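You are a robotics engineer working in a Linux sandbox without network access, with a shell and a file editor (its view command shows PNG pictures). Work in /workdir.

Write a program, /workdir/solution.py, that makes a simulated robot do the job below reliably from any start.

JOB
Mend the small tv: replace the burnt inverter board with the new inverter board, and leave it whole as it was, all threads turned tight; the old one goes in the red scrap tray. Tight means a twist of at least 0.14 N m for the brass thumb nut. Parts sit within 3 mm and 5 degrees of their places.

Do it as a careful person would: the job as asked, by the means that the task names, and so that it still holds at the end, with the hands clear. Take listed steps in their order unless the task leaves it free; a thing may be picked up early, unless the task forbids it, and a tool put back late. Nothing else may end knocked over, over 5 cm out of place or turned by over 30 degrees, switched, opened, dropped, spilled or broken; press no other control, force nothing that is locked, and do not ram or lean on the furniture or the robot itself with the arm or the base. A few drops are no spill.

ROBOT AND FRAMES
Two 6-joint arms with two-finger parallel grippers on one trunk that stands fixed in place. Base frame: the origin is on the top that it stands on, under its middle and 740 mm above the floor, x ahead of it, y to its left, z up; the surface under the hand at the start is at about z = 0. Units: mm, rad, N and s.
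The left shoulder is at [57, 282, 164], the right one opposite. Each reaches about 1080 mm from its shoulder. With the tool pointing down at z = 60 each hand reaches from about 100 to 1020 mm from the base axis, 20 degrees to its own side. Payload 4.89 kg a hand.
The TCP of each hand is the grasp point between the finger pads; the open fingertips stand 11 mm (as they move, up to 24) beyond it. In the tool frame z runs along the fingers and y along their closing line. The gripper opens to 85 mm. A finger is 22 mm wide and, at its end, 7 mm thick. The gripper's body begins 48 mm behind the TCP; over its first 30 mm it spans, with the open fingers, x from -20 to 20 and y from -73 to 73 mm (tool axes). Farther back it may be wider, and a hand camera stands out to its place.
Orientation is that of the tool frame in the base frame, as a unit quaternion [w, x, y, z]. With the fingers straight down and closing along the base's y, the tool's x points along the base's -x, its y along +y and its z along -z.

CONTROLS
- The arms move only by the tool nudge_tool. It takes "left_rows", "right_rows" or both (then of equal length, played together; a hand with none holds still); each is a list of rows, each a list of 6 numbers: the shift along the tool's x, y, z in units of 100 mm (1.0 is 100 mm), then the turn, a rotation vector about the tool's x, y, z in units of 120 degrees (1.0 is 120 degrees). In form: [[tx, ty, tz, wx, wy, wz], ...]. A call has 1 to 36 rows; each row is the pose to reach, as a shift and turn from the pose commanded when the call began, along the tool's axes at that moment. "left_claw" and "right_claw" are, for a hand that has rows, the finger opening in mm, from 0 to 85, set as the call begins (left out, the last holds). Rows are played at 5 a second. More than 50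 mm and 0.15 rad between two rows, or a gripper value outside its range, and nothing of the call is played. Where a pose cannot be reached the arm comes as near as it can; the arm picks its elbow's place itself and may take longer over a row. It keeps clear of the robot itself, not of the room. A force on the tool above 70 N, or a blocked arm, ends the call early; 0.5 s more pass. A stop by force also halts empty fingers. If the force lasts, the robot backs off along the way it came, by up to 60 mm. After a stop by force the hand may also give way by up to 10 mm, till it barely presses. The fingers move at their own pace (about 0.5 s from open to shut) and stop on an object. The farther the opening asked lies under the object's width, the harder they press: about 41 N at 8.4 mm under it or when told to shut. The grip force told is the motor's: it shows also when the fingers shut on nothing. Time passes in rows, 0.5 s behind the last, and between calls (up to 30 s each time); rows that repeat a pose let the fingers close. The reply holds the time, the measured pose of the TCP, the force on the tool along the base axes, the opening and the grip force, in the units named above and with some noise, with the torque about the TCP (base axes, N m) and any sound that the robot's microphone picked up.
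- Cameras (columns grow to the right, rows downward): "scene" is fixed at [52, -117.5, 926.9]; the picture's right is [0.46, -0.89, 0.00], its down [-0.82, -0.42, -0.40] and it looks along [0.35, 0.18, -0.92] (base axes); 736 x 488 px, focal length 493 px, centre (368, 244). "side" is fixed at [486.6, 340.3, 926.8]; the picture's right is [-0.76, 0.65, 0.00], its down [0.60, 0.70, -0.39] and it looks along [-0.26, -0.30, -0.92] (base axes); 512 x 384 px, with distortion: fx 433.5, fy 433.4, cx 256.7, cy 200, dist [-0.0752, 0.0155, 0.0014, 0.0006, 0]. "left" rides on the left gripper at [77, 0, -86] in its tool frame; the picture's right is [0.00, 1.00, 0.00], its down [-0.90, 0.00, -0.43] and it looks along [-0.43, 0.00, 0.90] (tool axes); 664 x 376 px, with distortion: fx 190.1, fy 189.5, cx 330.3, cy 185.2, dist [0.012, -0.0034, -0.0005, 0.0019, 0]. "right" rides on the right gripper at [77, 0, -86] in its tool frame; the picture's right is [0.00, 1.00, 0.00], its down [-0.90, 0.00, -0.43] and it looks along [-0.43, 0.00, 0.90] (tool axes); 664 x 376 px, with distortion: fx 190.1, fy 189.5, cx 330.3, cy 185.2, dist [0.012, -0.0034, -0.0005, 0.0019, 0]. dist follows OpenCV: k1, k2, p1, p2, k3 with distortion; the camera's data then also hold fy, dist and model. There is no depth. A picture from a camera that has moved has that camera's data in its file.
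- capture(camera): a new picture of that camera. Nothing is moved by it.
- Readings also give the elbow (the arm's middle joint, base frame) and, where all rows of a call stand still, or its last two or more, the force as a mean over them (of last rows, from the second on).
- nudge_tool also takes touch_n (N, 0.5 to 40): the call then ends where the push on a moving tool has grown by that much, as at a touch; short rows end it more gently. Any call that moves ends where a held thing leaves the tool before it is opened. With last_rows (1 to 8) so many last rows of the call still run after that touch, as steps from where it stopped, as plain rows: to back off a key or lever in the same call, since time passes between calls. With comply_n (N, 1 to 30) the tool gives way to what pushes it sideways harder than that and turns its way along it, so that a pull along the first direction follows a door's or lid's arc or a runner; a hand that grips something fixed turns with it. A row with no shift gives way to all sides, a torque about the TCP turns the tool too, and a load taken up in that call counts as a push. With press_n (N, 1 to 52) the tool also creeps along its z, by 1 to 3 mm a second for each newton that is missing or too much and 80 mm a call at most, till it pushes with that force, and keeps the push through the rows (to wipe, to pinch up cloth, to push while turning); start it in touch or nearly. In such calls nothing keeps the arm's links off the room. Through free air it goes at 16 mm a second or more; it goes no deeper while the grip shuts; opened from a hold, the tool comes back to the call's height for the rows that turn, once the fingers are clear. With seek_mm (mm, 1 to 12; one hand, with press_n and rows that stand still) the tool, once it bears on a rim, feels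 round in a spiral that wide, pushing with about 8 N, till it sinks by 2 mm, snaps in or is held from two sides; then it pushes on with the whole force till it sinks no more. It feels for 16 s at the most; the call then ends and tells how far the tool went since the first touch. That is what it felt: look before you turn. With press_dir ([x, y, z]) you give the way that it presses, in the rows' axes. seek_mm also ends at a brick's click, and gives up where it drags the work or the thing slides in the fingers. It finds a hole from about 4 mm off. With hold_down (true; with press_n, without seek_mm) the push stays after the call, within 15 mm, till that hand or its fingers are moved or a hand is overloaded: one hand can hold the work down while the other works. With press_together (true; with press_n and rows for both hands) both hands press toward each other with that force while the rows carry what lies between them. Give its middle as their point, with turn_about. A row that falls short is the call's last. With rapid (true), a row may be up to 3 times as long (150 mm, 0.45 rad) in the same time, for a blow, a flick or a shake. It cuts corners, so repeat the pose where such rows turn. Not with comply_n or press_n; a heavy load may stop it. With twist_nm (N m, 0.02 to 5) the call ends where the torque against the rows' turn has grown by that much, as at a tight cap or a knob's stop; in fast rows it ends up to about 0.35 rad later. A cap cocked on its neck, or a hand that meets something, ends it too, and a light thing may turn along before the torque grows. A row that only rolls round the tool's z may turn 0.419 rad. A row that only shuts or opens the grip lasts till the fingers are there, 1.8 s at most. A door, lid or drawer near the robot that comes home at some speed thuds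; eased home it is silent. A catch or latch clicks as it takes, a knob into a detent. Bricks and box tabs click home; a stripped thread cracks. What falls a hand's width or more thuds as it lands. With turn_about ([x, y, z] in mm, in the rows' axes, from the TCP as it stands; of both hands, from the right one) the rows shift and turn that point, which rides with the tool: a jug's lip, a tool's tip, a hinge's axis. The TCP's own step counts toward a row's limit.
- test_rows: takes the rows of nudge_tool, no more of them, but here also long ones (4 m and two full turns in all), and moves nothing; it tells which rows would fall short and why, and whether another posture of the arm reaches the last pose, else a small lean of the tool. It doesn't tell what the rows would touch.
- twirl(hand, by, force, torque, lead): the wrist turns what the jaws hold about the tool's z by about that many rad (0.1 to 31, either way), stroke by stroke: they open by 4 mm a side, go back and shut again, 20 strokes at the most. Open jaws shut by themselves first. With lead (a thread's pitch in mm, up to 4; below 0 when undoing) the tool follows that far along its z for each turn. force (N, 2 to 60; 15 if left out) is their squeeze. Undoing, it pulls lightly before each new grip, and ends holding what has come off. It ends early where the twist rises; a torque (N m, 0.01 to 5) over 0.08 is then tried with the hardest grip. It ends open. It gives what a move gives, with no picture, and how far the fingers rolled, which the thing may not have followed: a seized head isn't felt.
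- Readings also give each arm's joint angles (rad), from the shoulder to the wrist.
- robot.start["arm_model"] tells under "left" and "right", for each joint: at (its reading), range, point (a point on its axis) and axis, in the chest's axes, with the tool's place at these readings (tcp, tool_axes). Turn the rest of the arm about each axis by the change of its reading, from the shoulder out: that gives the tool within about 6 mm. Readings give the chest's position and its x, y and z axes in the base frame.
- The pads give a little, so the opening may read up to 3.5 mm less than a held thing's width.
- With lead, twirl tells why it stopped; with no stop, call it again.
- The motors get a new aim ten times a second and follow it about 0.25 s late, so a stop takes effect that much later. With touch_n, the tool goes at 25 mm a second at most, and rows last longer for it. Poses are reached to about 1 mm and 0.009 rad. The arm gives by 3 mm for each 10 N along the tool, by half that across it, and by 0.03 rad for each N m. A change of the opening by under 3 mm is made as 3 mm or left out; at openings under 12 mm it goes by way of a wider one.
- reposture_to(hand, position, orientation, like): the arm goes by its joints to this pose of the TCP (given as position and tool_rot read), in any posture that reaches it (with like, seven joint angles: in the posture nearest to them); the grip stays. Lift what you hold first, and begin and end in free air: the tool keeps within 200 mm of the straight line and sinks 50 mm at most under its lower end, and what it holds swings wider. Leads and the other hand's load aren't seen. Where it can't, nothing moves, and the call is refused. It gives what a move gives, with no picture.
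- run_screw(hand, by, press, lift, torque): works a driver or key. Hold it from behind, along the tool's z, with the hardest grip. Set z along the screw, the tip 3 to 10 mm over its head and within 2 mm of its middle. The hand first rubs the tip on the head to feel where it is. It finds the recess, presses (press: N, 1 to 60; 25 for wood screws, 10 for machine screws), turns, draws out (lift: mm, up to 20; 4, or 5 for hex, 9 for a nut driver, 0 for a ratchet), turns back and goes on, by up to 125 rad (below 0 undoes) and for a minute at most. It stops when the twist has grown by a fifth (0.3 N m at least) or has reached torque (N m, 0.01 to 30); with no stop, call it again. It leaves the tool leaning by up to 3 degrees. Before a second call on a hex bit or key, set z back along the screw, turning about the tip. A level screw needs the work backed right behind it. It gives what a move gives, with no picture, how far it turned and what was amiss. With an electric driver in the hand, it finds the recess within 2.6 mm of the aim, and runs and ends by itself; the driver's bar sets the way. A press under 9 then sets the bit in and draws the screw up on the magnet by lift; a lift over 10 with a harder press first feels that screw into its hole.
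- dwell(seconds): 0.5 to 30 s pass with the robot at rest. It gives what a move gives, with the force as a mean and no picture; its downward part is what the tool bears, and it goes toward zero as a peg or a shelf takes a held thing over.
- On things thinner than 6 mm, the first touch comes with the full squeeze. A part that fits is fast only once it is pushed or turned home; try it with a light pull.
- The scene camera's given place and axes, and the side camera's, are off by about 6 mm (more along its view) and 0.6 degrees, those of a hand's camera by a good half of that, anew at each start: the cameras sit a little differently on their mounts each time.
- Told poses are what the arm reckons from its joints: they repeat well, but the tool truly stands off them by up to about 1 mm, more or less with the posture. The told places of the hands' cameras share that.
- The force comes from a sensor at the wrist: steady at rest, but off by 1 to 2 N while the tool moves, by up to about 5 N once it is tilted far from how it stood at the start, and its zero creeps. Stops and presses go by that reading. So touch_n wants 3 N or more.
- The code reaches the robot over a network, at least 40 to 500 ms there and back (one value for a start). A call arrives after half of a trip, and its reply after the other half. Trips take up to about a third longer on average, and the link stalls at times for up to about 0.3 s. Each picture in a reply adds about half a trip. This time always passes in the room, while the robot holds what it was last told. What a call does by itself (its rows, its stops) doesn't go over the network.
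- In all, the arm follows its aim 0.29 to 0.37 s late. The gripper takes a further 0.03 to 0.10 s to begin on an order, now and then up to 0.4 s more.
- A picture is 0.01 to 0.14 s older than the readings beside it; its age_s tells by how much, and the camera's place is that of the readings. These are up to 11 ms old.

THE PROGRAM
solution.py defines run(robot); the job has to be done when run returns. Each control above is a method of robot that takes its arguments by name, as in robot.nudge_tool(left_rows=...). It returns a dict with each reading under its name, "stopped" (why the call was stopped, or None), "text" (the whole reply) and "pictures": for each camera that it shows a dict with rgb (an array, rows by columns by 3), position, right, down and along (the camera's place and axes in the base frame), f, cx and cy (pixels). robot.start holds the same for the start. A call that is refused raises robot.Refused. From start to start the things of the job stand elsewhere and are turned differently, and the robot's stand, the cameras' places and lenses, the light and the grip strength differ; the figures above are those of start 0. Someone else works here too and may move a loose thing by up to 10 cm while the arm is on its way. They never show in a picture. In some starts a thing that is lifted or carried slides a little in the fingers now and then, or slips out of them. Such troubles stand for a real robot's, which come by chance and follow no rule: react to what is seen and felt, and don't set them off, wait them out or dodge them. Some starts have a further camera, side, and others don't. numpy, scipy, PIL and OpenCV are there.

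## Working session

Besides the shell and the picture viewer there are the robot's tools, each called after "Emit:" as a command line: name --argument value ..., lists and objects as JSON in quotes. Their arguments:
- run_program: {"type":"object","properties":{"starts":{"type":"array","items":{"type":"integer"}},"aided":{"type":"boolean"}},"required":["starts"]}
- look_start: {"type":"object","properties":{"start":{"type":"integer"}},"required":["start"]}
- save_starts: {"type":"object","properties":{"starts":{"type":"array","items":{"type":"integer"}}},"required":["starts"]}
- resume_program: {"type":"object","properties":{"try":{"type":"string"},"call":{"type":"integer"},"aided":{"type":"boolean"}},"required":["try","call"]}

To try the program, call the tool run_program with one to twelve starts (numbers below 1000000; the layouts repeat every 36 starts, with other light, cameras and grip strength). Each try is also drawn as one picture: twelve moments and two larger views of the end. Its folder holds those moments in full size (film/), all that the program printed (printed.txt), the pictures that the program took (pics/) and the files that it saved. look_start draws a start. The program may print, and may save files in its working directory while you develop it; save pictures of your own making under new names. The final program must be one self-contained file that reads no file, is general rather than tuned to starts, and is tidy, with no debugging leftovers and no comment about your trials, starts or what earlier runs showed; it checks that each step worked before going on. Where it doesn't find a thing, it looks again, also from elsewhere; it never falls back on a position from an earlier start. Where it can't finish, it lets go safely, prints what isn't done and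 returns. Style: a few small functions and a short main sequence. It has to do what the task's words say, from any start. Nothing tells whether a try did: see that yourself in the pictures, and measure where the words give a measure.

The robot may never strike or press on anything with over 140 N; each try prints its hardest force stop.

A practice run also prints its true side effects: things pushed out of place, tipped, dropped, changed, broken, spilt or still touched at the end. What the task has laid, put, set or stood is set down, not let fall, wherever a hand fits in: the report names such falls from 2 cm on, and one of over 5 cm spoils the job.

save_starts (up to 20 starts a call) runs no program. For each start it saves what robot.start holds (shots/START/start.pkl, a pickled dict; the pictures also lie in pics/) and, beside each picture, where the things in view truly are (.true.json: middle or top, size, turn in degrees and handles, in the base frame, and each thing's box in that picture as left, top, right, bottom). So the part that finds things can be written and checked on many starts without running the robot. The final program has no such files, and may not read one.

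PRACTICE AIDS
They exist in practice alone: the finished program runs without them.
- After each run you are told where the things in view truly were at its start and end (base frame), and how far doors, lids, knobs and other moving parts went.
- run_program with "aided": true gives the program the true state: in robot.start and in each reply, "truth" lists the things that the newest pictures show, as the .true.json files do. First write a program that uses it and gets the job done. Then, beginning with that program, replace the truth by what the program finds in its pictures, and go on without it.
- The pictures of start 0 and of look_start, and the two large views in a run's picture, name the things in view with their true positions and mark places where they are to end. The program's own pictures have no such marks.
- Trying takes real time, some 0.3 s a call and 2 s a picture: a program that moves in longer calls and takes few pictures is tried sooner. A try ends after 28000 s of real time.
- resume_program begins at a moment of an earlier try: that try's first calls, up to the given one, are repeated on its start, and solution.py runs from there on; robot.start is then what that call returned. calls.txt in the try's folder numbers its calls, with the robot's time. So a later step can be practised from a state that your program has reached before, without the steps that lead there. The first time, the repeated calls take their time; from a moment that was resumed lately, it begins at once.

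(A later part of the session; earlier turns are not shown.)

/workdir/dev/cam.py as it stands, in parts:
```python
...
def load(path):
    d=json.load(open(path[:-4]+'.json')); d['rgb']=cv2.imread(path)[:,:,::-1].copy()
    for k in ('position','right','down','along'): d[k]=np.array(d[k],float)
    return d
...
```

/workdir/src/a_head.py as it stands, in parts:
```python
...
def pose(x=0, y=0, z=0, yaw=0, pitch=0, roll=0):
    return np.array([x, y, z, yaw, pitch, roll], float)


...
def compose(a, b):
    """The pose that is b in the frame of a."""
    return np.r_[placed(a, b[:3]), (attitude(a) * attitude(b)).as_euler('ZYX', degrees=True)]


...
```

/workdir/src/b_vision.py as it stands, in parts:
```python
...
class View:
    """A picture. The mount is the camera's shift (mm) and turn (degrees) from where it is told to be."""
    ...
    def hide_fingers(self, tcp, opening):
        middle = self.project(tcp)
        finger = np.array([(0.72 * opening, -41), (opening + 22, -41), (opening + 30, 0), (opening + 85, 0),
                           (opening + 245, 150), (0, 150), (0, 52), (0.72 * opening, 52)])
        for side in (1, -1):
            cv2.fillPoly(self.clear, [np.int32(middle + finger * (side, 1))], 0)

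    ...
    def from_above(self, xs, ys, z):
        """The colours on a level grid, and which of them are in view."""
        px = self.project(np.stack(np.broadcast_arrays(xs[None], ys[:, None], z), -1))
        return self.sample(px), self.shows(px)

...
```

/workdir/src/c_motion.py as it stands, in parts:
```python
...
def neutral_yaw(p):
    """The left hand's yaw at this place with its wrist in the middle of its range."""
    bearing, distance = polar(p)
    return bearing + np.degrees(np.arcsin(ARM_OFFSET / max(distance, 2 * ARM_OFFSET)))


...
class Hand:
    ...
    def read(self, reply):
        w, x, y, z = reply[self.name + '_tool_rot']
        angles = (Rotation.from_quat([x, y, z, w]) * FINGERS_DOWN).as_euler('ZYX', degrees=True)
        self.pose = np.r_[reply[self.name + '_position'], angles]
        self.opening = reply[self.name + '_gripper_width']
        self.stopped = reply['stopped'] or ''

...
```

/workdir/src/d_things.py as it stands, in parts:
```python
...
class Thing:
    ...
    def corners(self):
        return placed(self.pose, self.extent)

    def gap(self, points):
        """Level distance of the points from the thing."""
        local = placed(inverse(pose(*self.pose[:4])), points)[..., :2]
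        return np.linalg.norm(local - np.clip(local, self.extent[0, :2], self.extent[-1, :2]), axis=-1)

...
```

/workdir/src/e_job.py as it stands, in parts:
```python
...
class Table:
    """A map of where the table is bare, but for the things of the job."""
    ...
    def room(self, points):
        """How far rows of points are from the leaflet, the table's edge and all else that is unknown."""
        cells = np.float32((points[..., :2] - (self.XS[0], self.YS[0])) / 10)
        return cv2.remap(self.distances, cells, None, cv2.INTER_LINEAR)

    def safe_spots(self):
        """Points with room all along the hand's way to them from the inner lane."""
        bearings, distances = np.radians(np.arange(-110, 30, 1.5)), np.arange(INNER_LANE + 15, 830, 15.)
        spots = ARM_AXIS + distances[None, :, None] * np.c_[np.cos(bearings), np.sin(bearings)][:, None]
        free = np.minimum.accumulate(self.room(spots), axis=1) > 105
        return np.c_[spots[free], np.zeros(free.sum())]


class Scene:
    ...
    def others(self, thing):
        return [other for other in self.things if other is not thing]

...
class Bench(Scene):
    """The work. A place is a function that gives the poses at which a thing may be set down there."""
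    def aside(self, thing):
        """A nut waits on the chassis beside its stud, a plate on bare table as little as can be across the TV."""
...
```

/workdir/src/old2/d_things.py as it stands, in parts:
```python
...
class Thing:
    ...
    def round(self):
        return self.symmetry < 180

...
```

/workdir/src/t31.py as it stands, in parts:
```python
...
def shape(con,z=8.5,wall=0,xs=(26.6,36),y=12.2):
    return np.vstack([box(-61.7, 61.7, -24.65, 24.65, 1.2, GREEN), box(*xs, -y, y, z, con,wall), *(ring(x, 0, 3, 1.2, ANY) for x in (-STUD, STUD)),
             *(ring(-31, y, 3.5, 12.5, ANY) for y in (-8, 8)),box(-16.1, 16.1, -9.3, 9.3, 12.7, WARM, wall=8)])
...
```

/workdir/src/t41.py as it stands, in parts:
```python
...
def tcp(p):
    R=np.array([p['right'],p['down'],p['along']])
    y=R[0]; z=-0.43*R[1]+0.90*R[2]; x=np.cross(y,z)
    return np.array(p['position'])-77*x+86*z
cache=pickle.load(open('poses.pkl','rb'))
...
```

```bash
cd /workdir/src; cat e_job.py; cat t41.py
```

```text
# ---------------------------------------------------------------- finding

LOOKOUTS = (pose(330, 300, 400), pose(250, 0, 380, -60), pose(130, 120, 380, -170), pose(330, 300, 400, 140))
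RIGHT_HAND_REST = pose(255, -158, 680, 30)
TV_TRANSFORMER = cuboid(70, 100, 87, 113, 35, 55)


class Table:
    """A map of where the table is bare, but for the things of the job."""
    XS, YS = np.arange(-200., 900, 10), np.arange(-600., 900, 10)

    def __init__(self, views, things):
        points = np.stack(np.broadcast_arrays(self.XS[None], self.YS[:, None], 0), -1)
        known = np.min([thing.gap(points.reshape(-1, 3)) for thing in things], axis=0).reshape(points.shape[:2]) < 40
        middle = np.linalg.norm(points - WORKSPACE[:3], axis=-1) < 200
        colours, seen = map(np.array, zip(*(view.from_above(self.XS, self.YS, 0) for view in views)))
        tints = np.array([cv2.blur(tint, (3, 3)) for tint in np.diff(np.log(np.maximum(colours, 0) + 10))])
        alike = (abs(tints - np.median(tints[seen & middle & ~known], 0)) < 0.05).all(-1)
        bare = (seen & alike).any(0) | known | (np.linalg.norm(points[..., :2] - ARM_AXIS, axis=-1) < 240)
        bare = cv2.morphologyEx(np.uint8(bare), cv2.MORPH_CLOSE, np.ones((3, 3)))
        self.distances = 10 * cv2.distanceTransform(bare, cv2.DIST_L2, 5)

    def room(self, points):
        """How far rows of points are from the leaflet, the table's edge and all else that is unknown."""
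        cells = np.float32((points[..., :2] - (self.XS[0], self.YS[0])) / 10)
        return cv2.remap(self.distances, cells, None, cv2.INTER_LINEAR)

    def safe_spots(self):
        """Points with room all along the hand's way to them from the inner lane."""
        bearings, distances = np.radians(np.arange(-110, 30, 1.5)), np.arange(INNER_LANE + 15, 830, 15.)
        spots = ARM_AXIS + distances[None, :, None] * np.c_[np.cos(bearings), np.sin(bearings)][:, None]
        free = np.minimum.accumulate(self.room(spots), axis=1) > 105
        return np.c_[spots[free], np.zeros(free.sum())]


class Scene:
    """The left hand, the things, and what is known of where they are."""

    def __init__(self, robot):
        self.robot, self.hand = robot, Hand(robot, 'left')
        self.tv, self.tray, self.old, self.new = television(), scrap_tray(), inverter(True), inverter(False)
        self.frame, self.cover, self.nuts = insulating_frame(), steel_cover(), [Nut(-STUD), Nut(STUD)]
        self.things = [self.tv, self.tray, self.old, self.new, self.frame, self.cover, *self.nuts]
        for a, b in (self.nuts, (self.old, self.new)):
            a.twin, b.twin = b, a
        self.held = self.grasp = self.table = None
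        self.spots = np.zeros((0, 3))

    def others(self, thing):
        return [other for other in self.things if other is not thing]

    def under(self, p):
        """The TV or the tray, if this pose is over one of them."""
        return next((support for support in (self.tv, self.tray) if support.gap(p[:3]) == 0), None)

    def on_tv(self, thing):
        if thing.pose is None or thing is self.held:
            return False
        return thing.pose[2] > 22 and self.tv.gap(thing.pose[:3]) == 0

    def mounted(self, thing):
        """Whether it is at its seat or, if a nut, anywhere on its stud."""
        p = compose(inverse(compose(self.tv.pose, thing.seat)), thing.pose)
        upright_over_it = np.hypot(*p[:2]) < 3 and tilt(p) < 5 and not thing.toppled
        return upright_over_it and (-4 < p[2] < 12 if thing in self.nuts else abs(p[2]) < 4 and abs(p[3]) < 5)

    def note(self, thing, seen):
        """Take a measured pose, if there is one, as the thing's. What lies on the TV has moved with it."""
        if seen is None:
            return False
        if thing.pose is not None and not (thing in self.nuts and tilt(seen) > 1):
            turned = wrap(seen[3] - (self.tv if thing in self.nuts else thing).pose[3])
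            seen = compose(seen, pose(yaw=-thing.symmetry * round(turned / thing.symmetry)))
        if thing is self.tv:
            for rider in list(filter(self.on_tv, self.things)):
                rider.pose = compose(seen, compose(inverse(thing.pose), rider.pose))
        thing.pose, thing.sure = seen, True
        return True

    def look(self):
        """A view from the hand. What it holds is measured in it and then left out of it."""
        view, thing = self.hand.look(), self.held
        if thing:
            thing.pose = thing.seen_in_hand(view, compose(self.hand.pose, inverse(self.grasp.hand)))
            self.grasp = replace(self.grasp, hand=compose(inverse(thing.pose), self.hand.pose))
            view.hide(thing.corners())
        return view

    def views_from(self, lookouts):
        for lookout in lookouts:
            if self.hand.can_reach(lookout):
                if self.hand.go(route(self.hand.aim, lookout), opening=None if self.held else 85):
                    yield self.look()

    def views_around(self, p, z, turns):
        """Views from over a place, or from as near to it as is safe, facing several ways."""
        over = pose(*min(self.spots, key=lambda spot: apart(spot, p), default=p)[:2], z)
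        return self.views_from(over + pose(yaw=neutral_yaw(over) + turn) for turn in turns)

    def without_lookalikes(self, thing, view):
        """The view without what else has the colour of a nut, if one is sought."""
        if thing in self.nuts:
            view.hide(placed(self.tv.pose, TV_TRANSFORMER))
            for other in [thing.twin] if self.mounted(self.new) else [thing.twin, self.new]:
                view.hide(other.corners())
        return view

    def sweep(self, thing):
        """Views in which to seek a thing, each with the middle and the span of the search: near, then far."""
        for z, turns in () if thing.pose is None else ((170, (0, 120, -120)), (230, (-60, 60, 150))):
            for view in self.views_around(thing.pose, z, turns):
                yield view, thing.pose, z
        for view in self.views_from(LOOKOUTS):
            yield view, WORKSPACE, WORKSPAN
        yield View(self.robot.capture(camera='scene')['pictures']['scene'], np.zeros(6)), WORKSPACE, WORKSPAN

    def find(self, thing):
        """Look for a thing from one place after another. A part may lie anyhow, so it is then seen from all sides."""
        for turn, (view, around, span) in zip(itertools.cycle((0, 30, -30)), self.sweep(thing)):
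            if thing.grasps:
                seen = thing.glimpsed([self.without_lookalikes(thing, view)], around, span)
                if seen is not None:
                    close = self.views_around(seen, max(HOVER, seen[2] + 85), np.array([0, 120, -120]) + turn)
                    seen = thing.examined([self.without_lookalikes(thing, each) for each in close], seen)
            else:
                seen = thing.seen_as_before([view], span)
            if self.note(thing, seen):
                return
        raise DeadEnd(f'the {thing.name} cannot be found the right way up')

    def unmoved(self, thing, view):
        """Measure a thing anew; true if it lies about as it did."""
        before, toppled = thing.pose, thing.toppled
        if not self.note(thing, thing.seen_as_before([view], 130)):
            self.find(thing)
        return apart(before, thing.pose) < 12 and abs(wrap(before[3] - thing.pose[3])) < 8 and thing.toppled == toppled

    def calibrate(self):
        """Find the camera mount with which views of the TV from all sides agree; true if they do."""
        tv, views, starts = self.tv, [], []
        for view in itertools.chain(self.views_around(tv.pose, 200, [135]),
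                                    self.views_around(tv.pose, 130, (135, 45, -45, -135)),
                                    self.views_from([above(tv.pose)])):
            seen = best_fit(tv.shape, [view], search(tv.shape, view, tv.pose, 40, [pose()]), (20, 20, 15, 8))
            if seen is not None:
                views.append(view)
                starts.append(seen)
        if len(views) > 3:
            starts[0] = at_height(starts[0], 0)
            seen = fit(tv.shape, views, starts, (30, 30, 0, 10, 0, 0, 5, 5, 8, .5, .5, .5), (4, 4, 3, 2, 2))
            if min(agreement(tv.shape, view, seen) for view in views) > AGREED:
                return self.note(tv, seen)
        self.hand.mount[:] = 0
        self.find(tv)
        return False

    def prepare(self):
        """Move the right arm aside, find the things, measure the camera's mount and map the bare table."""
        right = Hand(self.robot, 'right')
        for hand, p in ((self.hand, at_height(self.hand.aim, 420)), (right, at_height(right.aim, 450)),
                        (self.hand, LOOKOUTS[0]), (right, RIGHT_HAND_REST)):
            if not hand.follow([p]):
                raise DeadEnd(f'the {hand.name} hand cannot get clear')
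        views = list(self.views_from(LOOKOUTS))
        if not self.note(self.tv, self.tv.seen_as_before(views, WORKSPAN)):
            self.find(self.tv)
        if not any(self.calibrate() for _ in range(3)):
            raise DeadEnd('the hand camera cannot be matched to the TV')
        for part in (self.old, self.frame, self.cover, *self.nuts):
            part.pose = compose(self.tv.pose, part.seat)
        for thing in (self.tray, self.new):
            if not self.note(thing, thing.seen_as_before(views, WORKSPAN)):
                self.find(thing)
        self.table = Table(views, self.things)
        self.spots = self.table.safe_spots()


# ---------------------------------------------------------------- handling

PITCH, THREAD = 0.8, 4.8  # of the studs, and how far a nut runs down on them
SEATED = 2.7              # a part that stands higher than this above its seat is not on the studs


def approach(at, grasp):
    """The hand's way down to a thing at this pose."""
    return way_down(compose(at, grasp.hand), slant=at, spare=tilt(at))


class Bench(Scene):
    """The work. A place is a function that gives the poses at which a thing may be set down there."""

    def aside(self, thing):
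        """A nut waits on the chassis beside its stud, a plate on bare table as little as can be across the TV."""
        if thing in self.nuts:
            options = [compose(self.tv.pose, pose(np.sign(thing.seat[0]) * 90, 10, 30.5, yaw)) for yaw in (0, 180)]
            return sorted(options, key=lambda p: abs(wrist(p) - wrist(self.hand.aim)))
        across = np.mean([self.tv.gap(way) == 0 for way in np.linspace(thing.pose[:3], self.spots, 12)], axis=0)
        spots = self.spots[np.argsort(np.linalg.norm(self.spots - thing.pose[:3], axis=1) * (1 + 2 * across))]
        options = []
        for turn in (0, 90, -90):
            yaws = np.array([neutral_yaw(p) for p in spots]) + turn
            half = 35 * np.c_[np.cos(np.radians(yaws)), np.sin(np.radians(yaws)), 0 * yaws]
            gaps = np.min([other.gap(spots + side * half) for other in self.others(thing) for side in (-1, 0, 1)], 0)
            options += [(i, pose(*spots[i], yaws[i])) for i in np.flatnonzero(gaps > 55)[:40:13]]
        return [p for _, p in sorted(options, key=lambda option: option[0])]

    def in_tray(self, thing):
        shifts = itertools.product((0, 18, -18), (0, 22, -22), (0, 180))
        return [compose(self.tray.pose, pose(x, y, 4, yaw)) for x, y, yaw in shifts]

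    def on_studs(self, thing):
        return [compose(self.tv.pose, thing.seat + pose(z=THREAD if thing in self.nuts else 0))]

    def target(self, thing, grasp, place):
        """The first pose of the place at which the hand can set the thing down in this grasp."""
        return next((p for p in place(thing) if self.hand.can_reach(compose(p, grasp.hand))), None)

    def crowded(self, thing, grasp):
        """Whether the fingertips would come down on another thing."""
        tips = placed(thing.pose, grasp.fingertips())
        hits = [(other.gap(tips) < 1) & (tips[:, 2] < other.corners()[:, 2].max()) for other in self.others(thing)]
        return np.any(hits) and not self.mounted(thing)

    def choose_grasp(self, thing, place):
        """A grasp that serves for the place or, failing that, for shifting the thing to a better spot."""
        options = [(grasp, place) for grasp in (thing.grasps[:1] if place == self.on_studs else thing.grasps)]
        options += [(grasp, self.aside) for grasp in thing.grasps]
        options.sort(key=lambda option: 2 * thing.tried[option[0].way] + self.crowded(thing, option[0]))
        for grasp, aim in options:
            if self.hand.can_descend(*approach(thing.pose, grasp)) and self.target(thing, grasp, aim) is not None:
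                return grasp, aim
        raise DeadEnd(f'the {thing.name} is out of reach')

    def come_down_on(self, thing, grasp):
        """Lower the open fingers around a thing, after a fresh look at it; gives how far they stay short."""
        if not self.hand.go(route(self.hand.aim, approach(thing.pose, grasp)[0]), opening=grasp.opening):
            thing.tried[grasp.way] += 1
            raise Trouble(f'the hand cannot get above the {thing.name}')
        guide = self.tv if self.mounted(thing) else thing
        if not thing.toppled and not self.unmoved(guide, self.look()):
            raise Trouble(f'the {guide.name} was not where it had been')
        way = approach(thing.pose, grasp)
        self.hand.travel(way[0], opening=grasp.opening)
        thing.sure = False
        self.hand.follow(way[1:], 4, touch_n=5)
        short = apart(self.hand.aim, way[-1])
        if short > 4.5 + tilt(thing.pose) / 5:
            thing.tried[grasp.way] += 1
            raise Trouble(f'the fingers met something above the {thing.name}')
        return short

    def pick(self, thing, grasp):
        short = self.come_down_on(thing, grasp)
        if thing in self.nuts and self.mounted(thing):
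            self.unscrew(thing)
        if self.hand.grip(grasp.width):
            self.held, self.grasp = thing, replace(grasp, hand=grasp.hand + pose(z=short))
            way = way_down(self.hand.aim, spare=tilt(thing.pose))
            if self.hand.follow(way[::-1], 4, touch_n=12):
                return
            self.hand.feel(way[-1][2])
            self.release()
        thing.tried[grasp.way] += 1
        raise Trouble(f'the {thing.name} did not come up with the fingers')

    def hover(self, thing, place):
        """Carry the held thing, low where the TV allows, to above its place; gives its pose there."""
        for _ in range(3):
            target = self.target(thing, self.grasp, place)
            if target is None:
                break
            self.hand.travel(above(compose(target, self.grasp.hand)), dip=lambda way: 42 * (self.tv.gap(way) > 110))
            view, support = self.look(), self.under(target)
            if support is None:
                return target
            target = compose(inverse(support.pose), target)
            if self.unmoved(support, view):
                return compose(support.pose, target)
        raise Trouble(f'no place for the {thing.name} is in reach')

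    def lower(self, target):
        """Lower the held thing until it rests; gives how far it then is above the target. If that is
        early, it may have slid in the fingers on the way."""
        z = compose(target, self.grasp.hand)[2]
        self.hand.feel(z - 8)
        if self.hand.pose[2] > z + SEATED:
            self.look()
        self.held.pose = compose(self.hand.pose, inverse(self.grasp.hand))
        return self.held.pose[2] - target[2]

    def put(self, thing, place):
        """Set the held thing down at its place, feeling for the studs if it stands on them."""
        target = self.hover(thing, place)
        self.hand.travel(above(compose(target, self.grasp.hand)))
        height = self.lower(target)
        if place == self.on_studs and height > SEATED:
            self.hand.nudge([self.hand.aim] * 3, press_n=6, seek_mm=3)
            height = self.lower(target)
        if not -6 < height < (SEATED if place == self.on_studs else 10):
            self.spots = self.spots[(np.linalg.norm(self.spots - target[:3], axis=1) > 70) | (target[2] > 0)]
            raise Trouble(f'the {thing.name} did not come to rest at its place')
        thing.pose = pose(*thing.pose[:2], target[2], thing.pose[3])
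        self.release()
        self.hand.rise()
        if not self.lies_at(thing, target) or place == self.on_studs and not self.mounted(thing):
            thing.tried[self.grasp.way] += 1
            raise Trouble(f'the {thing.name} did not stay at its place')
        thing.tried.clear()

    def lies_at(self, thing, target):
        """Look whether a thing lies where it was set down, and what it was set on has stayed under it."""
        view, support = self.look(), self.under(target)
        steady = support is None or self.unmoved(support, view)
        if not self.note(thing, thing.seen_as_before([view], 20)):
            self.find(thing)
        return steady and apart(thing.pose, target) < 15

    def release(self):
        self.hand.set_opening(self.grasp.opening + max(self.hand.opening - self.grasp.width, 0))
        self.held = None

    def bring(self, thing, place):
        """Move a thing to a place, by way of another spot if no grasp serves for both."""
        for _ in range(3):
            grasp, aim = self.choose_grasp(thing, place)
            self.pick(thing, grasp)
            self.put(thing, aim)
            if aim == place:
                return
        raise Trouble(f'no grasp on the {thing.name} serves for its place')

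    def recover(self, thing):
        """After trouble: get clear, look for what may have moved, and set down what is still held."""
        if not self.hand.load:
            if self.held:
                thing.pose, self.held = compose(self.hand.pose, inverse(self.grasp.hand)), None
            self.hand.set_opening(min(self.hand.opening + 8, 85))
        self.hand.rise()
        self.note(self.tv, self.tv.seen_as_before([self.look()], 130))
        if self.held:
            self.put(thing, self.aside)
        elif not thing.sure:
            before = thing.pose
            self.find(thing)
            if np.linalg.norm(before[:2] - thing.pose[:2]) > 30:
                thing.tried.clear()

    def persist(self, thing, step, *args):
        """Do a step with a thing, recovering from any trouble and trying again."""
        for attempt in range(16):
            try:
                if attempt:
                    self.recover(thing)
                return step(thing, *args)
            except (Trouble, self.robot.Refused) as trouble:
                reason = str(trouble)
        raise DeadEnd(reason)

    def can_lean(self, nut, hand, margin=0):
        """Whether the hand has room and reach to hold a nut in this leaning pose."""
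        axis = placed(hand, np.outer(np.linspace(-30, 330, 10), (0, 0, 1)))
        gap = min(other.gap(axis[:7]).min() for other in self.others(nut))
        room = min(self.table.room(axis[None]).min() - 45, gap - 30, polar(axis[-1])[1] - INNER_LANE)
        return room > margin and self.hand.can_reach(hand)

    def room_for(self, grasp):
        """The place on open table at which a nut can be held in this leaning grasp."""
        def place(nut):
            for spot in sorted(self.spots[::3], key=lambda spot: apart(spot, nut.pose)):
                options = (pose(*spot, neutral_yaw(spot) + turn) for turn in range(-150, 151, 30))
                yield from (p for p in options if self.can_lean(nut, compose(p, grasp.hand), 12))
        return place

    def turn_up(self, nut):
        """Give a toppled nut a quarter turn or, if there is no room for that, bring it to where there is."""
        yaws = range(0, 360, 360 if nut.toppled == 90 else 15)
        for yaw, (take, leave) in itertools.product(yaws, QUARTER_TURNS[nut.toppled]):
            if self.can_lean(nut, compose(nut.pose + pose(yaw=yaw), take.hand)):
                nut.pose = at_height(nut.pose + pose(yaw=yaw), 0)
                self.pick(nut, take)
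                nut.topple(nut.toppled - 90)
                self.grasp = leave
                return self.put(nut, self.room_for(leave))
        self.spots = self.spots[np.linalg.norm(self.spots - nut.pose[:3], axis=1) > 30]
        self.bring(nut, self.room_for(take))

    def twirl(self, nut, z, **options):
        """Centre the open fingers on a nut at this height and turn it; gives the angle that they rolled."""
        self.hand.follow([pose(*nut.pose[:2], z, self.hand.aim[3])], 4, touch_n=5)
        return self.hand.twirl(**options)

    def unscrew(self, nut):
        for _ in range(6):
            self.twirl(nut, self.hand.aim[2], by=-20, lead=-PITCH, force=35)
            if 'come off' in self.hand.stopped or 'nothing' in self.hand.stopped:
                return
        raise Trouble('a thumb nut does not come off')

    def tighten(self, nut):
        """Run a nut down from the top of its thread until the twist is well above what counts as tight."""
        grasp, rolled = Grasp(pose(z=27.2), 22, 33), 0
        nut.pose, = self.on_studs(nut)
        self.come_down_on(nut, grasp)
        for torque in (0.25, 0.25, 0.25, 0.25, 0.21, 0.18):
            z = nut.seat[2] + grasp.hand[2] + max(THREAD - PITCH * rolled / (2 * np.pi), 0)
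            rolled += self.twirl(nut, z, by=16, lead=PITCH, force=25, torque=torque)
            if 'nothing' in self.hand.stopped or 'twist' in self.hand.stopped:
                break
        if 'twist' not in self.hand.stopped:
            raise Trouble('a thumb nut does not get tight')
        self.hand.rise()

    def is_down(self, nut):
        """Touch the nut with shut fingers; true if it is as low as when it clamps the cover."""
        top = nut.seat[2] + nut.extent[-1, 2] + SHUT_FINGERTIPS
        self.hand.set_opening(0)
        self.hand.feel(top - 5)
        height = self.hand.pose[2] - top
        self.hand.rise()
        return abs(height) < 2.8

    def fasten(self, nut):
        for _ in range(6):
            if nut.toppled:
                self.turn_up(nut)
        if nut.toppled:
            raise Trouble('a thumb nut does not stay upright')
        if not self.mounted(nut):
            self.bring(nut, self.on_studs)
        self.tighten(nut)
        if not self.is_down(nut):
            self.bring(nut, self.aside)
            raise Trouble('a thumb nut does not run down')
        nut.pose, nut.sure = compose(self.tv.pose, nut.seat), True

    def get_clear(self):
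        """Set down anything that is still held, and lift the hand away."""
        if self.hand.load:
            with contextlib.suppress(Trouble):
                self.hand.feel(0)
            self.release()
        self.hand.follow([at_height(self.hand.aim, max(self.hand.aim[2], 250))], 15)


def steps(bench):
    """What is to be done, in words and as a call."""
    def step(words, thing, work, *args):
        return words.format(thing.name), functools.partial(bench.persist, thing, work, *args)

    return [('finding the things', bench.prepare),
            *(step('taking off the {}', part, bench.bring, bench.aside)
              for part in (*bench.nuts, bench.cover, bench.frame)),
            step('putting the {} in the tray', bench.old, bench.bring, bench.in_tray),
            *(step('mounting the {}', part, bench.bring, bench.on_studs)
              for part in (bench.new, bench.frame, bench.cover)),
            *(step('fastening a {}', nut, bench.fasten) for nut in bench.nuts)]


def run(robot):
    bench = Bench(robot)
    todo = steps(bench)
    try:
        while todo:
            todo[0][1]()
            todo.pop(0)
        print('The TV is mended.')
    except (DeadEnd, Trouble, robot.Refused) as trouble:
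        print(f'Stopped: {trouble}. Not done: {"; ".join(words for words, _ in todo)}.')
    finally:
        bench.get_clear()
exec(open('/workdir/src/lab.py').read()); exec(open('/workdir/src/e_job.py').read())
def tcp(p):
    R=np.array([p['right'],p['down'],p['along']])
    y=R[0]; z=-0.43*R[1]+0.90*R[2]; x=np.cross(y,z)
    return np.array(p['position'])-77*x+86*z
cache=pickle.load(open('poses.pkl','rb'))
Hand=lambda *a:None
rows=[]
for d,poses in cache.items():
    if any(p is None for p in poses): print('skip',d[-12:]); continue
    views=[]
    for x in sorted(glob.glob(d+'/pics/*left.png'))[1:5]:
        p=load(x); v=View(p,np.zeros(6)); v.hide_fingers(tcp(p),85); views.append(v)
    b=Bench(None); b.tv.pose,b.tray.pose,b.new.pose=poses
    for part in (b.old,b.frame,b.cover,*b.nuts): part.pose=compose(b.tv.pose,part.seat)
    b.table=Table(views,b.things); b.spots=b.table.safe_spots(); n=[]
    for t in (b.cover,b.frame,b.new):
        o=b.aside(t); n.append(len(o))
        if o: t.pose=o[0]
    rows.append((min(n),d[-3:],n,np.round(b.cover.pose[:4]),np.round(b.frame.pose[:4]),np.round(b.new.pose[:4])))
rows.sort(key=lambda r:r[0])
for r in rows[:12]: print(*r[1:])
```

```bash
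cd /workdir/src; python3 - <<'E'
s=open('e_job.py').read()
old=s[s.index("        options = []\n        for turn in (0, 90, -90):"):s.index("    def in_tray")]
new='''        roomy, tight = [], []
        for turn in (0, 90, -90):
            yaws = np.array([neutral_yaw(p) for p in spots]) + turn
            half = 35 * np.c_[np.cos(np.radians(yaws)), np.sin(np.radians(yaws)), 0 * yaws]
            gaps = np.min([other.gap(spots + side * half) for other in self.others(thing) for side in (-1, 0, 1)], 0)
            for options, least in ((roomy, 55), (tight, 42)):
                options += [(i, yaws[i]) for i in np.flatnonzero(gaps > least)[:40:13]]
        return [pose(*spots[i], yaw) for options in (roomy, tight) for i, yaw in sorted(options, key=lambda o: o[0])]

'''
s=s.replace(old,new)
open('e_job.py','w').write(s)
E
python3 t41.py; cat c_motion.py
```

```text
184 [23, 10, 0] [408. 454.   0. 117.] [498. 462.   0. 112.] [-45. 162.   0.  73.]
269 [24, 10, 4] [350. 417.   0.  25.] [499. 451.   0. 111.] [ 80. 131.   0. -60.]
305 [24, 4, 4] [407. 463.   0.  28.] [530. 428.   0.  17.] [ 88. 131.   0. -59.]
161 [24, 13, 6] [347. 463.   0.  34.] [484. 450.   0.  21.] [-39. 147.   0. -84.]
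t96 [24, 24, 23] [350. 410.   0.  24.] [455. 310.   0.  93.] [ 50. 130.   0. -66.]
162 [24, 24, 23] [107. 104.   0.  32.] [387. 347.   0. 100.] [-32. 145.   0. -83.]
256 [24, 24, 23] [ 216. -257.    0.   24.] [ 237. -345.    0.   22.] [-39. 147.   0. -84.]
306 [24, 24, 23] [ 97. 117.   0.  32.] [402. 344.   0.  99.] [348. 455.   0.  33.]
312 [24, 24, 23] [350. 410.   0.  24.] [455. 310.   0.  93.] [ 42. 131.   0. -68.]
313 [24, 24, 23] [272. 123.   0. -34.] [506. 271.   0.  87.] [133. 139.   0. -50.]
104 [24, 24, 24] [118.  90.   0.  32.] [ 243. -374.    0.   22.] [397. 326.   0.  96.]
116 [24, 24, 24] [264. 100.   0. -38.] [482. 214.   0.  80.] [107. 104.   0.  32.]
# ---------------------------------------------------------------- moving

ARM_AXIS = np.array([60.0, 420.0])  # the left arm swings about this upright
ARM_OFFSET = 127                    # its hand stands this far to the side of its plane
INNER_LANE = 275                    # nearest to the upright that the hand can go at any yaw
POST = np.array([10.0, 0.0])        # the robot's post, between its arms
POST_BERTH, BASE_BERTH = 135, 200   # at these distances a carried plate clears the post and the arm's base
NARROW_SWING = 20
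WRIST_RANGE = 160
SHUT_FINGERTIPS = 24                # how far they stand beyond the TCP
HOVER = 108                         # at this height what the hand carries clears the TV
OVER_ALL = 330                      # at this height the hand clears the leaflet
FINGERS_DOWN = Rotation.from_euler('y', 180, degrees=True)


def polar(p):
    """Bearing and distance from the left arm's upright."""
    x, y = p[:2] - ARM_AXIS
    return np.degrees(np.arctan2(y, x)), np.hypot(x, y)


def neutral_yaw(p):
    """The left hand's yaw at this place with its wrist in the middle of its range."""
    bearing, distance = polar(p)
    return bearing + np.degrees(np.arcsin(ARM_OFFSET / max(distance, 2 * ARM_OFFSET)))


def wrist(p):
    return wrap(p[3] - neutral_yaw(p))


def above(p):
    return at_height(p, max(HOVER, p[2]))


def kept_off(upright, berth, poses):
    """The poses, pushed out to this distance from an upright if they are nearer."""
    away = poses[..., :2] - upright
    away *= np.maximum(1, berth / np.linalg.norm(away, axis=-1, keepdims=True))
    return np.concatenate([upright + away, poses[..., 2:]], axis=-1)


def way_down(target, slant=np.zeros(6), spare=0):
    """The hand's way down to a target: clear of the arm's base, which overhangs, and at last at this slant."""
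    near = target + pose(*attitude(slant).apply((0, 0, 26)))
    out = kept_off(ARM_AXIS, BASE_BERTH, near)
    return [above(out) + pose(z=spare), out, near, target]


def route(a, b):
    """Waypoints of the left hand. It leans only where it has to, makes wide swings close to its base,
    clear of the leaflet, and goes round the post."""
    start, end = (np.array([*polar(p), p[2], wrist(p), *p[4:]]) for p in (a, b))
    lean = np.clip(0, *np.sort([a[4:], b[4:]], axis=0))
    swing = abs(end[0] - start[0]) - NARROW_SWING
    lane = max(INNER_LANE, min(start[1], end[1]) - 8 * swing)

    def leaving(p):
        out = max(p[1], INNER_LANE) if swing > 0 or abs(p[4:] - lean).max() > 5 else p[1]
        return [p, np.r_[p[0], out, p[2:]], *(np.r_[p[0], r, p[2:4], lean] for r in (out, lane if swing > 0 else out))]

    corners = leaving(start) + leaving(end)[::-1]
    path = np.vstack([np.linspace(p, q, 10) for p, q in zip(corners, corners[1:])])
    bearing = np.radians(path[:, 0])
    path[:, :2] = ARM_AXIS + path[:, 1:2] * np.c_[np.cos(bearing), np.sin(bearing)]
    path[:, 3] += [neutral_yaw(p) for p in path]
    path[1:-1] = kept_off(POST, POST_BERTH, path[1:-1])
    return path


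def spaced(path, step, turn):
    """Poses along the path, at most step mm and turn degrees apart, without its first."""
    path = np.array(path)
    path[:, 3] = np.unwrap(path[:, 3], period=360)
    change = np.diff(path, axis=0)
    turn /= 1 + abs(path[:, 4]).max() / 120  # yaw and roll add up once the hand is pitched
    effort = np.maximum(np.linalg.norm(change[:, :3], axis=1) / step, np.linalg.norm(change[:, 3:], axis=1) / turn)
    marks = np.r_[0, np.cumsum(effort + 1e-6)]
    wanted = np.linspace(0, marks[-1], int(marks[-1]) + 2)[1:]
    return np.array([np.interp(wanted, marks, column) for column in path.T]).T


class Hand:
    """One arm. It keeps both the pose that is measured and the aim from which rows count."""

    def __init__(self, robot, name):
        self.robot, self.name = robot, name
        self.mount = np.zeros(6)
        self.load = 0  # the width of what it holds
        self.read(robot.start)
        self.aim = self.pose

    def read(self, reply):
        w, x, y, z = reply[self.name + '_tool_rot']
        angles = (Rotation.from_quat([x, y, z, w]) * FINGERS_DOWN).as_euler('ZYX', degrees=True)
        self.pose = np.r_[reply[self.name + '_position'], angles]
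        self.opening = reply[self.name + '_gripper_width']
        self.stopped = reply['stopped'] or ''

    def rows(self, path):
        to_tool = (attitude(self.aim) * FINGERS_DOWN).inv()
        rows, turn = [], np.zeros(3)
        for p in path:
            short = (to_tool * attitude(p) * FINGERS_DOWN).as_rotvec(degrees=True)
            long = short * (1 - 360 / max(np.linalg.norm(short), 1e-9))
            turn = min(short, long, key=lambda option: np.linalg.norm(option - turn))
            rows.append([*(to_tool.apply(p[:3] - self.aim[:3]) / 100).tolist(), *(turn / 120).tolist()])
        return rows

    def nudge(self, path, opening=None, **options):
        """Play these poses as rows; true if the last was reached."""
        if opening is not None:
            options[self.name + '_claw'] = opening
        reply = self.robot.nudge_tool(**{self.name + '_rows': self.rows(path)}, **options)
        self.read(reply)
        reached = not self.stopped and 'out of reach' not in reply['text']
        if reached:
            error = self.pose - path[-1]
            self.aim = path[-1] + 0.25 * np.r_[error[:3], wrap(error[3:])]
        elif "row's line" in self.stopped:
            self.aim = min(spaced([self.aim, *path], 0.2, 8), key=lambda p: apart(p, self.pose))
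        else:
            self.aim = self.pose
        if self.load and (self.opening < self.load - 4 or 'left the tool' in self.stopped):
            self.load = 0
            raise Trouble('a part slipped out of the fingers')
        return reached

    def follow(self, path, step=45, **options):
        path = spaced([self.aim, *path], step, 8)
        return all(self.nudge(path[first:first + 36], **options) for first in range(0, len(path), 36))

    def go(self, path, **options):
        """Follow a path gently with a load, and by feel when empty and low; true if its end was reached."""
        if not self.load and path[:, 2].min() < OVER_ALL:
            options['touch_n'] = 10
        return self.follow(path, 15 if self.load else 45, **options)

    def travel(self, target, dip=None, **options):
        """Go to a target, on the way lower by what dip gives for each point of the route if the arm can."""
        path = route(self.aim, target)
        if dip:
            low = path.copy()
            low[2:-2, 2] -= dip(path[2:-2, :3])
            path = low if self.can_follow(low) else path
        if not self.go(path, **options):
            raise Trouble(f'the {self.name} hand did not get where it was sent: {self.stopped or "out of reach"}')

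    def rise(self):
        self.follow([above(self.aim)], 15)

    def feel(self, z):
        """Move straight down to this height, or until something resists."""
        self.follow([at_height(self.aim, z)], 4, touch_n=5)

    def can_follow(self, path, *then):
        rows = self.rows([*spaced(path, 85, 40), *then])
        try:
            return 'fall short' not in self.robot.test_rows(**{self.name + '_rows': rows})['text']
        except self.robot.Refused:
            return False

    def can_descend(self, top, out, near, target):
        """Whether the hand can travel to the top of a way down and follow it."""
        descent = [*np.linspace(top, out, 4)[1:], *np.linspace(near, target, 3)]
        return abs(wrist(target)) < WRIST_RANGE and self.can_follow(route(self.aim, top), *descent)

    def can_reach(self, target):
        return self.can_descend(*way_down(target))

    def set_opening(self, opening):
        self.load = 0
        self.nudge([self.aim], opening)

    def grip(self, width):
        """Close on something of this width; true if it is there."""
        self.set_opening(max(width - 10, 0))
        self.load = width if abs(self.opening - width) < 4 else 0
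        return self.load > 0

    def twirl(self, **options):
        """Turn a nut; gives the angle that the fingers rolled."""
        reply = self.robot.twirl(hand=self.name, **options)
        self.read(reply)
        self.aim = self.pose
        return abs(reply['fingers rolled'])

    def look(self):
        view = View(self.robot.capture(camera=self.name)['pictures'][self.name], self.mount)
        view.hide_fingers(self.pose[:3], self.opening)
        return view
```

```bash
cd /workdir/src; cat > t42.py <<'E'
exec(open('/workdir/src/t41.py').read().split("rows=[]")[0])
import sys
ims=[]
for d,poses in cache.items():
    if d[-3:] not in sys.argv[1:]: continue
    print(d)
    views=[]
    for x in sorted(glob.glob(d+'/pics/*left.png'))[1:5]:
        p=load(x); v=View(p,np.zeros(6)); v.hide_fingers(tcp(p),85); views.append(v)
    b=Bench(None); b.tv.pose,b.tray.pose,b.new.pose=poses
    for part in (b.old,b.frame,b.cover,*b.nuts): part.pose=compose(b.tv.pose,part.seat)
    b.table=Table(views,b.things); b.spots=b.table.safe_spots()
    for t in (b.cover,b.frame):
        o=b.aside(t)
        if o: t.pose=o[0]
    xs,ys=np.arange(-200,900,2.),np.arange(-600,900,2.)
    cs=[v.from_above(xs,ys,0) for v in views]
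    im=np.zeros(cs[0][0].shape); 
    for c,s in cs[::-1]: im[s]=c[s]
    im=np.uint8(np.clip(im,0,255)).copy()
    blocked=cv2.resize(np.uint8(b.table.distances==0),im.shape[1::-1],interpolation=cv2.INTER_NEAREST)>0
    im[blocked]=im[blocked]*0.5+np.array([120,0,120])
    def px(p): return (int((p[0]+200)/2),int((p[1]+600)/2))
    for s in b.spots: cv2.circle(im,px(s),1,(0,255,0),-1)
    for t in b.things:
        c=t.corners()[[0,2,6,4]]
        cv2.polylines(im,[np.array([px(q) for q in c])],True,(255,255,0),1)
    ims.append(im[::-1])
Image.fromarray(np.hstack(ims)).save('/workdir/pics/map_tight.png')
E
python3 t42.py 184 305 269
```

```text
/workdir/runs/027_start184
/workdir/runs/036_start269
/workdir/runs/037_start305Traceback (most recent call last):
  File "/workdir/src/t42.py", line 29, in <module>
    Image.fromarray(np.hstack(ims)).save('/workdir/pics/map_tight.png')
    ^^^^^
NameError: name 'Image' is not defined
```

View /workdir/pics/map_tight.png

```text
The path /workdir/pics/map_tight.png does not exist. Please provide a valid path.
```

```bash
cd /workdir/src; sed -i '2i from PIL import Image' t42.py; python3 t42.py 184 305 269
```

```text
/workdir/runs/027_start184
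/workdir/runs/036_start269
/workdir/runs/037_start305
```

View /workdir/pics/map_tight.png

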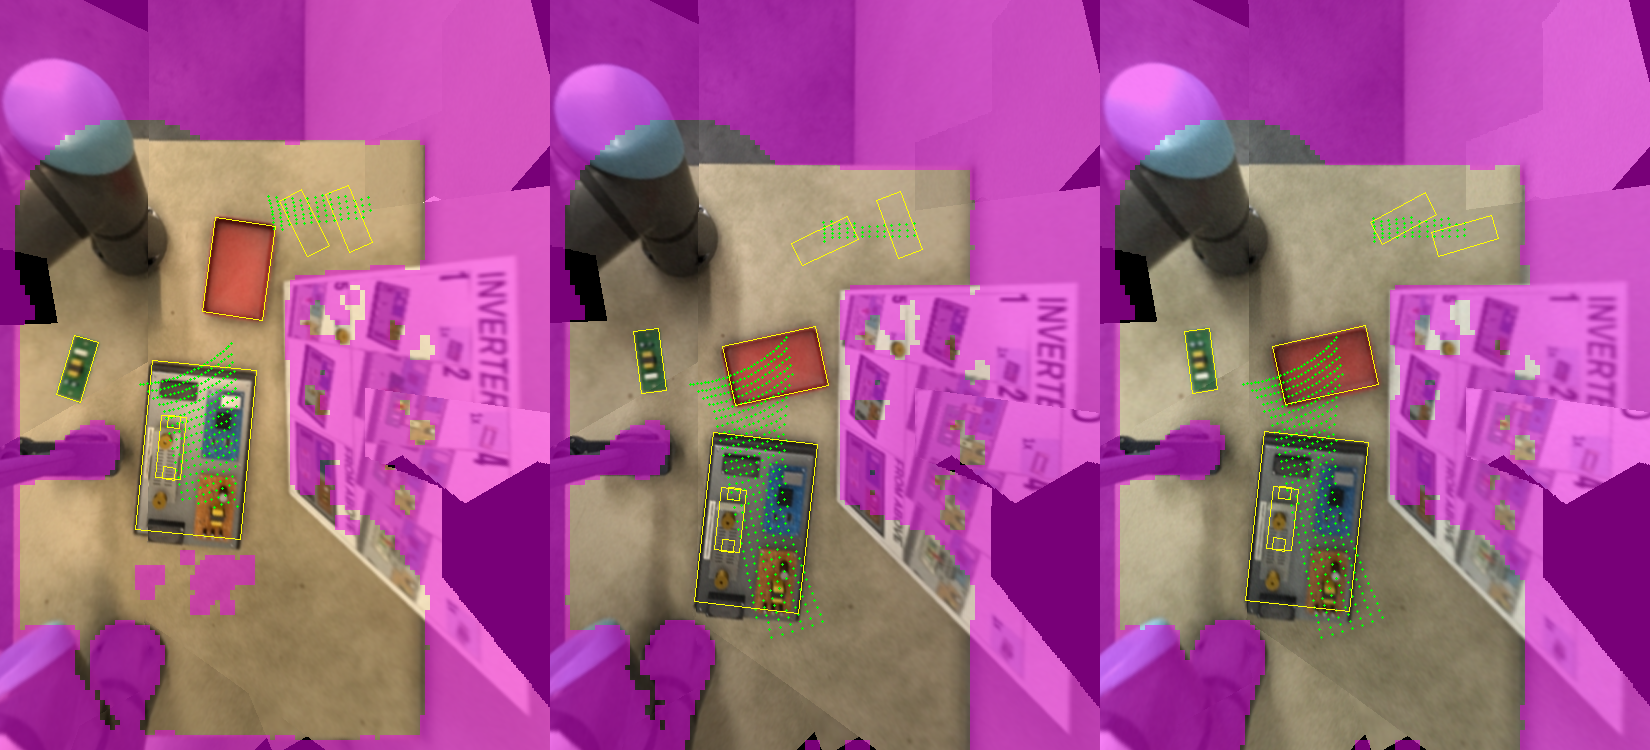

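```bash
cd /workdir/src; cat t40.py | head -50; python3 - <<'E'
import pickle
c=pickle.load(open('/workdir/src/poses.pkl','rb'))
print(len(c)); print([k[-7:] for k in c])
E
tail -n 40 ../runs/046_start329/printed.txt; ls ../runs/046_start329
```

```text
exec(open('/workdir/src/lab.py').read()); exec(open('/workdir/src/good4/e_job.py').read()); Old=Table; exec(open('/workdir/src/e_job.py').read())
from multiprocessing import Pool
def tcp(p):
    R=np.array([p['right'],p['down'],p['along']])
    y=R[0]; z=-0.43*R[1]+0.90*R[2]; x=np.cross(y,z)
    return np.array(p['position'])-77*x+86*z
runs={}
for d in sorted(glob.glob('/workdir/runs/0*_start*')):
    if int(d.split('/')[-1][:3])>=24 and len(glob.glob(d+'/pics/*left.png'))>40 and '044' not in d: runs[int(d.split('start')[1])]=d
cache=pickle.load(open('poses.pkl','rb')) if os.path.exists('poses.pkl') else {}
def job(d):
    cv2.setNumThreads(1); views=[]
    for x in sorted(glob.glob(d+'/pics/*left.png'))[1:5]:
        p=load(x); v=View(p,np.zeros(6)); v.hide_fingers(tcp(p),85); views.append(v)
    things=[television(),scrap_tray(),inverter(False)]
    poses=cache.get(d) or [t.seen_as_before(views,WORKSPAN) for t in things]
    for t,p in zip(things,poses): t.pose=p
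    things=[t for t in things if t.pose is not None]
    a,b=Old(views,things),Table(views,things); sa,sb=a.safe_spots(),b.safe_spots()
    ims=[]
    for T,S in ((a,sa),(b,sb)):
        im=np.zeros((150,110,3),np.uint8)
        for v in views[::-1]:
            c,s=v.from_above(T.XS,T.YS,0); im[s]=np.clip(c,0,255)[s][:,::-1]
        im[T.distances==0]=im[T.distances==0]//2+np.uint8([90,0,0])
        for p in S: im[int((p[1]+600)/10),int((p[0]+200)/10)]=(0,200,0)
        ims.append(im[::-1])
    return d,poses,len(sa),len(sb),float(b.room(sa[None]).min()),float(a.room(sb[None]).min()),ims
with Pool(2) as P: R=P.map(job,list(runs.values()))
pickle.dump({r[0]:r[1] for r in R},open('poses.pkl','wb')); pickle.dump(R,open('maps.pkl','wb'))
print(len(R),'old spots with least room by the new map'); R.sort(key=lambda r:r[4])
for r in R[:8]: print(r[0][-12:],r[2:6])
print('new spots with least room by the old map')
for r in sorted(R,key=lambda r:r[5])[:5]: print(r[0][-12:],r[2:6])
print('fewest',[(r[0][-3:],r[2],r[3]) for r in sorted(R,key=lambda r:r[3])[:6]])
76
['tart104', 'tart116', 'start93', 'start96', 'tart160', 'tart161', 'tart162', 'tart163', 'tart166', 'tart168', 'tart169', 'tart170', 'tart171', 'tart184', 'tart185', 'tart188', 'tart189', 'tart201', 'tart203', 'tart204', 'tart208', 'tart212', 'tart218', 'tart220', 'tart227', 'tart236', 'tart239', 'tart250', 'tart252', 'tart253', 'tart255', 'tart258', 'tart259', 'tart262', 'tart256', 'tart261', 'tart265', 'tart269', 'tart272', 'tart273', 'tart275', 'tart276', 'tart300', 'tart301', 'tart302', 'tart303', 'tart304', 'tart305', 'tart306', 'tart307', 'tart308', 'tart309', 'tart310', 'tart311', 'tart312', 'tart313', 'tart314', 'tart315', 'tart316', 'tart317', 'tart318', 'tart319', 'tart320', 'tart321', 'tart322', 'tart323', 'tart324',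 'tart325', 'tart326', 'tart327', 'tart328', 'tart329', 'tart330', 'tart331', 'tart332', 'tart333']
Stopped: the new board cannot be found the right way up. Not done: mounting the new board; mounting the insulating frame; mounting the steel cover; fastening a thumb nut; fastening a thumb nut.
calls.txt
film
film.png
pics
printed.txt
solution.py
```

```bash
cd /workdir/src; cat > t43.py <<'E'
exec(open('/workdir/src/t41.py').read().split("rows=[]")[0])
from multiprocessing import Pool
src=open('/workdir/src/e_job.py').read()
tb=src[src.index('class Table'):src.index('class Scene')]
T={}
for th in (0.05,0.06,0.07,0.08):
    exec(tb.replace('< 0.05','< %g'%th)); T[th]=Table
def job(item):
    d,poses=item; cv2.setNumThreads(1)
    views=[]
    for x in sorted(glob.glob(d+'/pics/*left.png'))[1:5]:
        p=load(x); v=View(p,np.zeros(6)); v.hide_fingers(tcp(p),85); views.append(v)
    out=[]
    for th in T:
        b=Bench(None); b.tv.pose,b.tray.pose,b.new.pose=poses
        for part in (b.old,b.frame,b.cover,*b.nuts): part.pose=compose(b.tv.pose,part.seat)
        b.table=T[th](views,b.things); b.spots=b.table.safe_spots(); n=[]
        if th==0.05:
            k,lab,st,_=cv2.connectedComponentsWithStats(np.uint8(b.table.distances==0),connectivity=4)
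            big=np.isin(lab,[i for i in range(1,k) if st[i,4]>150])
            ref=T[th](views,b.things); ref.distances=10*cv2.distanceTransform(np.uint8(~big),cv2.DIST_L2,5)
        for t in (b.cover,b.frame,b.new):
            o=b.aside(t); n.append(len(o))
            if o: t.pose=o[0]
        out.append((min(n),round(float(ref.room(b.spots[None]).min()))))
    return d[-3:],out
with Pool(2) as P: R=P.map(job,[i for i in cache.items() if all(p is not None for p in i[1])])
print('fewest'); [print(*r) for r in sorted(R,key=lambda r:r[1][0][0])[:6]]
for j in (1,2,3):
    print('least room',list(T)[j]); [print(*r) for r in sorted(R,key=lambda r:r[1][j][1])[:5]]
E
time python3 t43.py
```

```text
fewest
184 [(0, 105), (24, 98), (24, 98), (24, 96)]
269 [(4, 106), (6, 95), (6, 95), (6, 95)]
305 [(4, 105), (4, 101), (6, 97), (6, 95)]
161 [(6, 105), (6, 96), (6, 96), (7, 96)]
t96 [(23, 105), (24, 103), (24, 96), (24, 91)]
162 [(23, 105), (23, 101), (23, 95), (23, 95)]
least room 0.06
301 [(24, 105), (24, 0), (24, 0), (24, 0)]
312 [(23, 105), (24, 0), (24, 0), (24, 0)]
318 [(24, 105), (24, 0), (24, 0), (24, 0)]
330 [(24, 105), (24, 58), (24, 7), (24, 4)]
319 [(24, 106), (24, 76), (24, 15), (24, 0)]
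least room 0.07
301 [(24, 105), (24, 0), (24, 0), (24, 0)]
312 [(23, 105), (24, 0), (24, 0), (24, 0)]
318 [(24, 105), (24, 0), (24, 0), (24, 0)]
330 [(24, 105), (24, 58), (24, 7), (24, 4)]
319 [(24, 106), (24, 76), (24, 15), (24, 0)]
least room 0.08
301 [(24, 105), (24, 0), (24, 0), (24, 0)]
312 [(23, 105), (24, 0), (24, 0), (24, 0)]
318 [(24, 105), (24, 0), (24, 0), (24, 0)]
319 [(24, 106), (24, 76), (24, 15), (24, 0)]
330 [(24, 105), (24, 58), (24, 7), (24, 4)]
real	0m16.020s
user	0m29.869s
sys	0m0.156s
```

```bash
cd /workdir/src; python3 t42.py 301 312 318; cp ../pics/map_tight.png ../pics/map_tight_a.png; sed -i 's/0)) < 0.05).all/0)) < 0.06).all/' e_job.py; python3 t42.py 301 312 318;  python3 -c "
from PIL import Image; import numpy as np
a,b=[np.array(Image.open('/workdir/pics/'+n)) for n in ('map_tight_a.png','map_tight.png')]
Image.fromarray(np.vstack([a,b])).resize((1320,1200)).save('/workdir/pics/map_tight_b.png')"
```

```text
/workdir/runs/037_start301
/workdir/runs/043_start312
/workdir/runs/043_start318
/workdir/runs/037_start301
/workdir/runs/043_start312
/workdir/runs/043_start318
```

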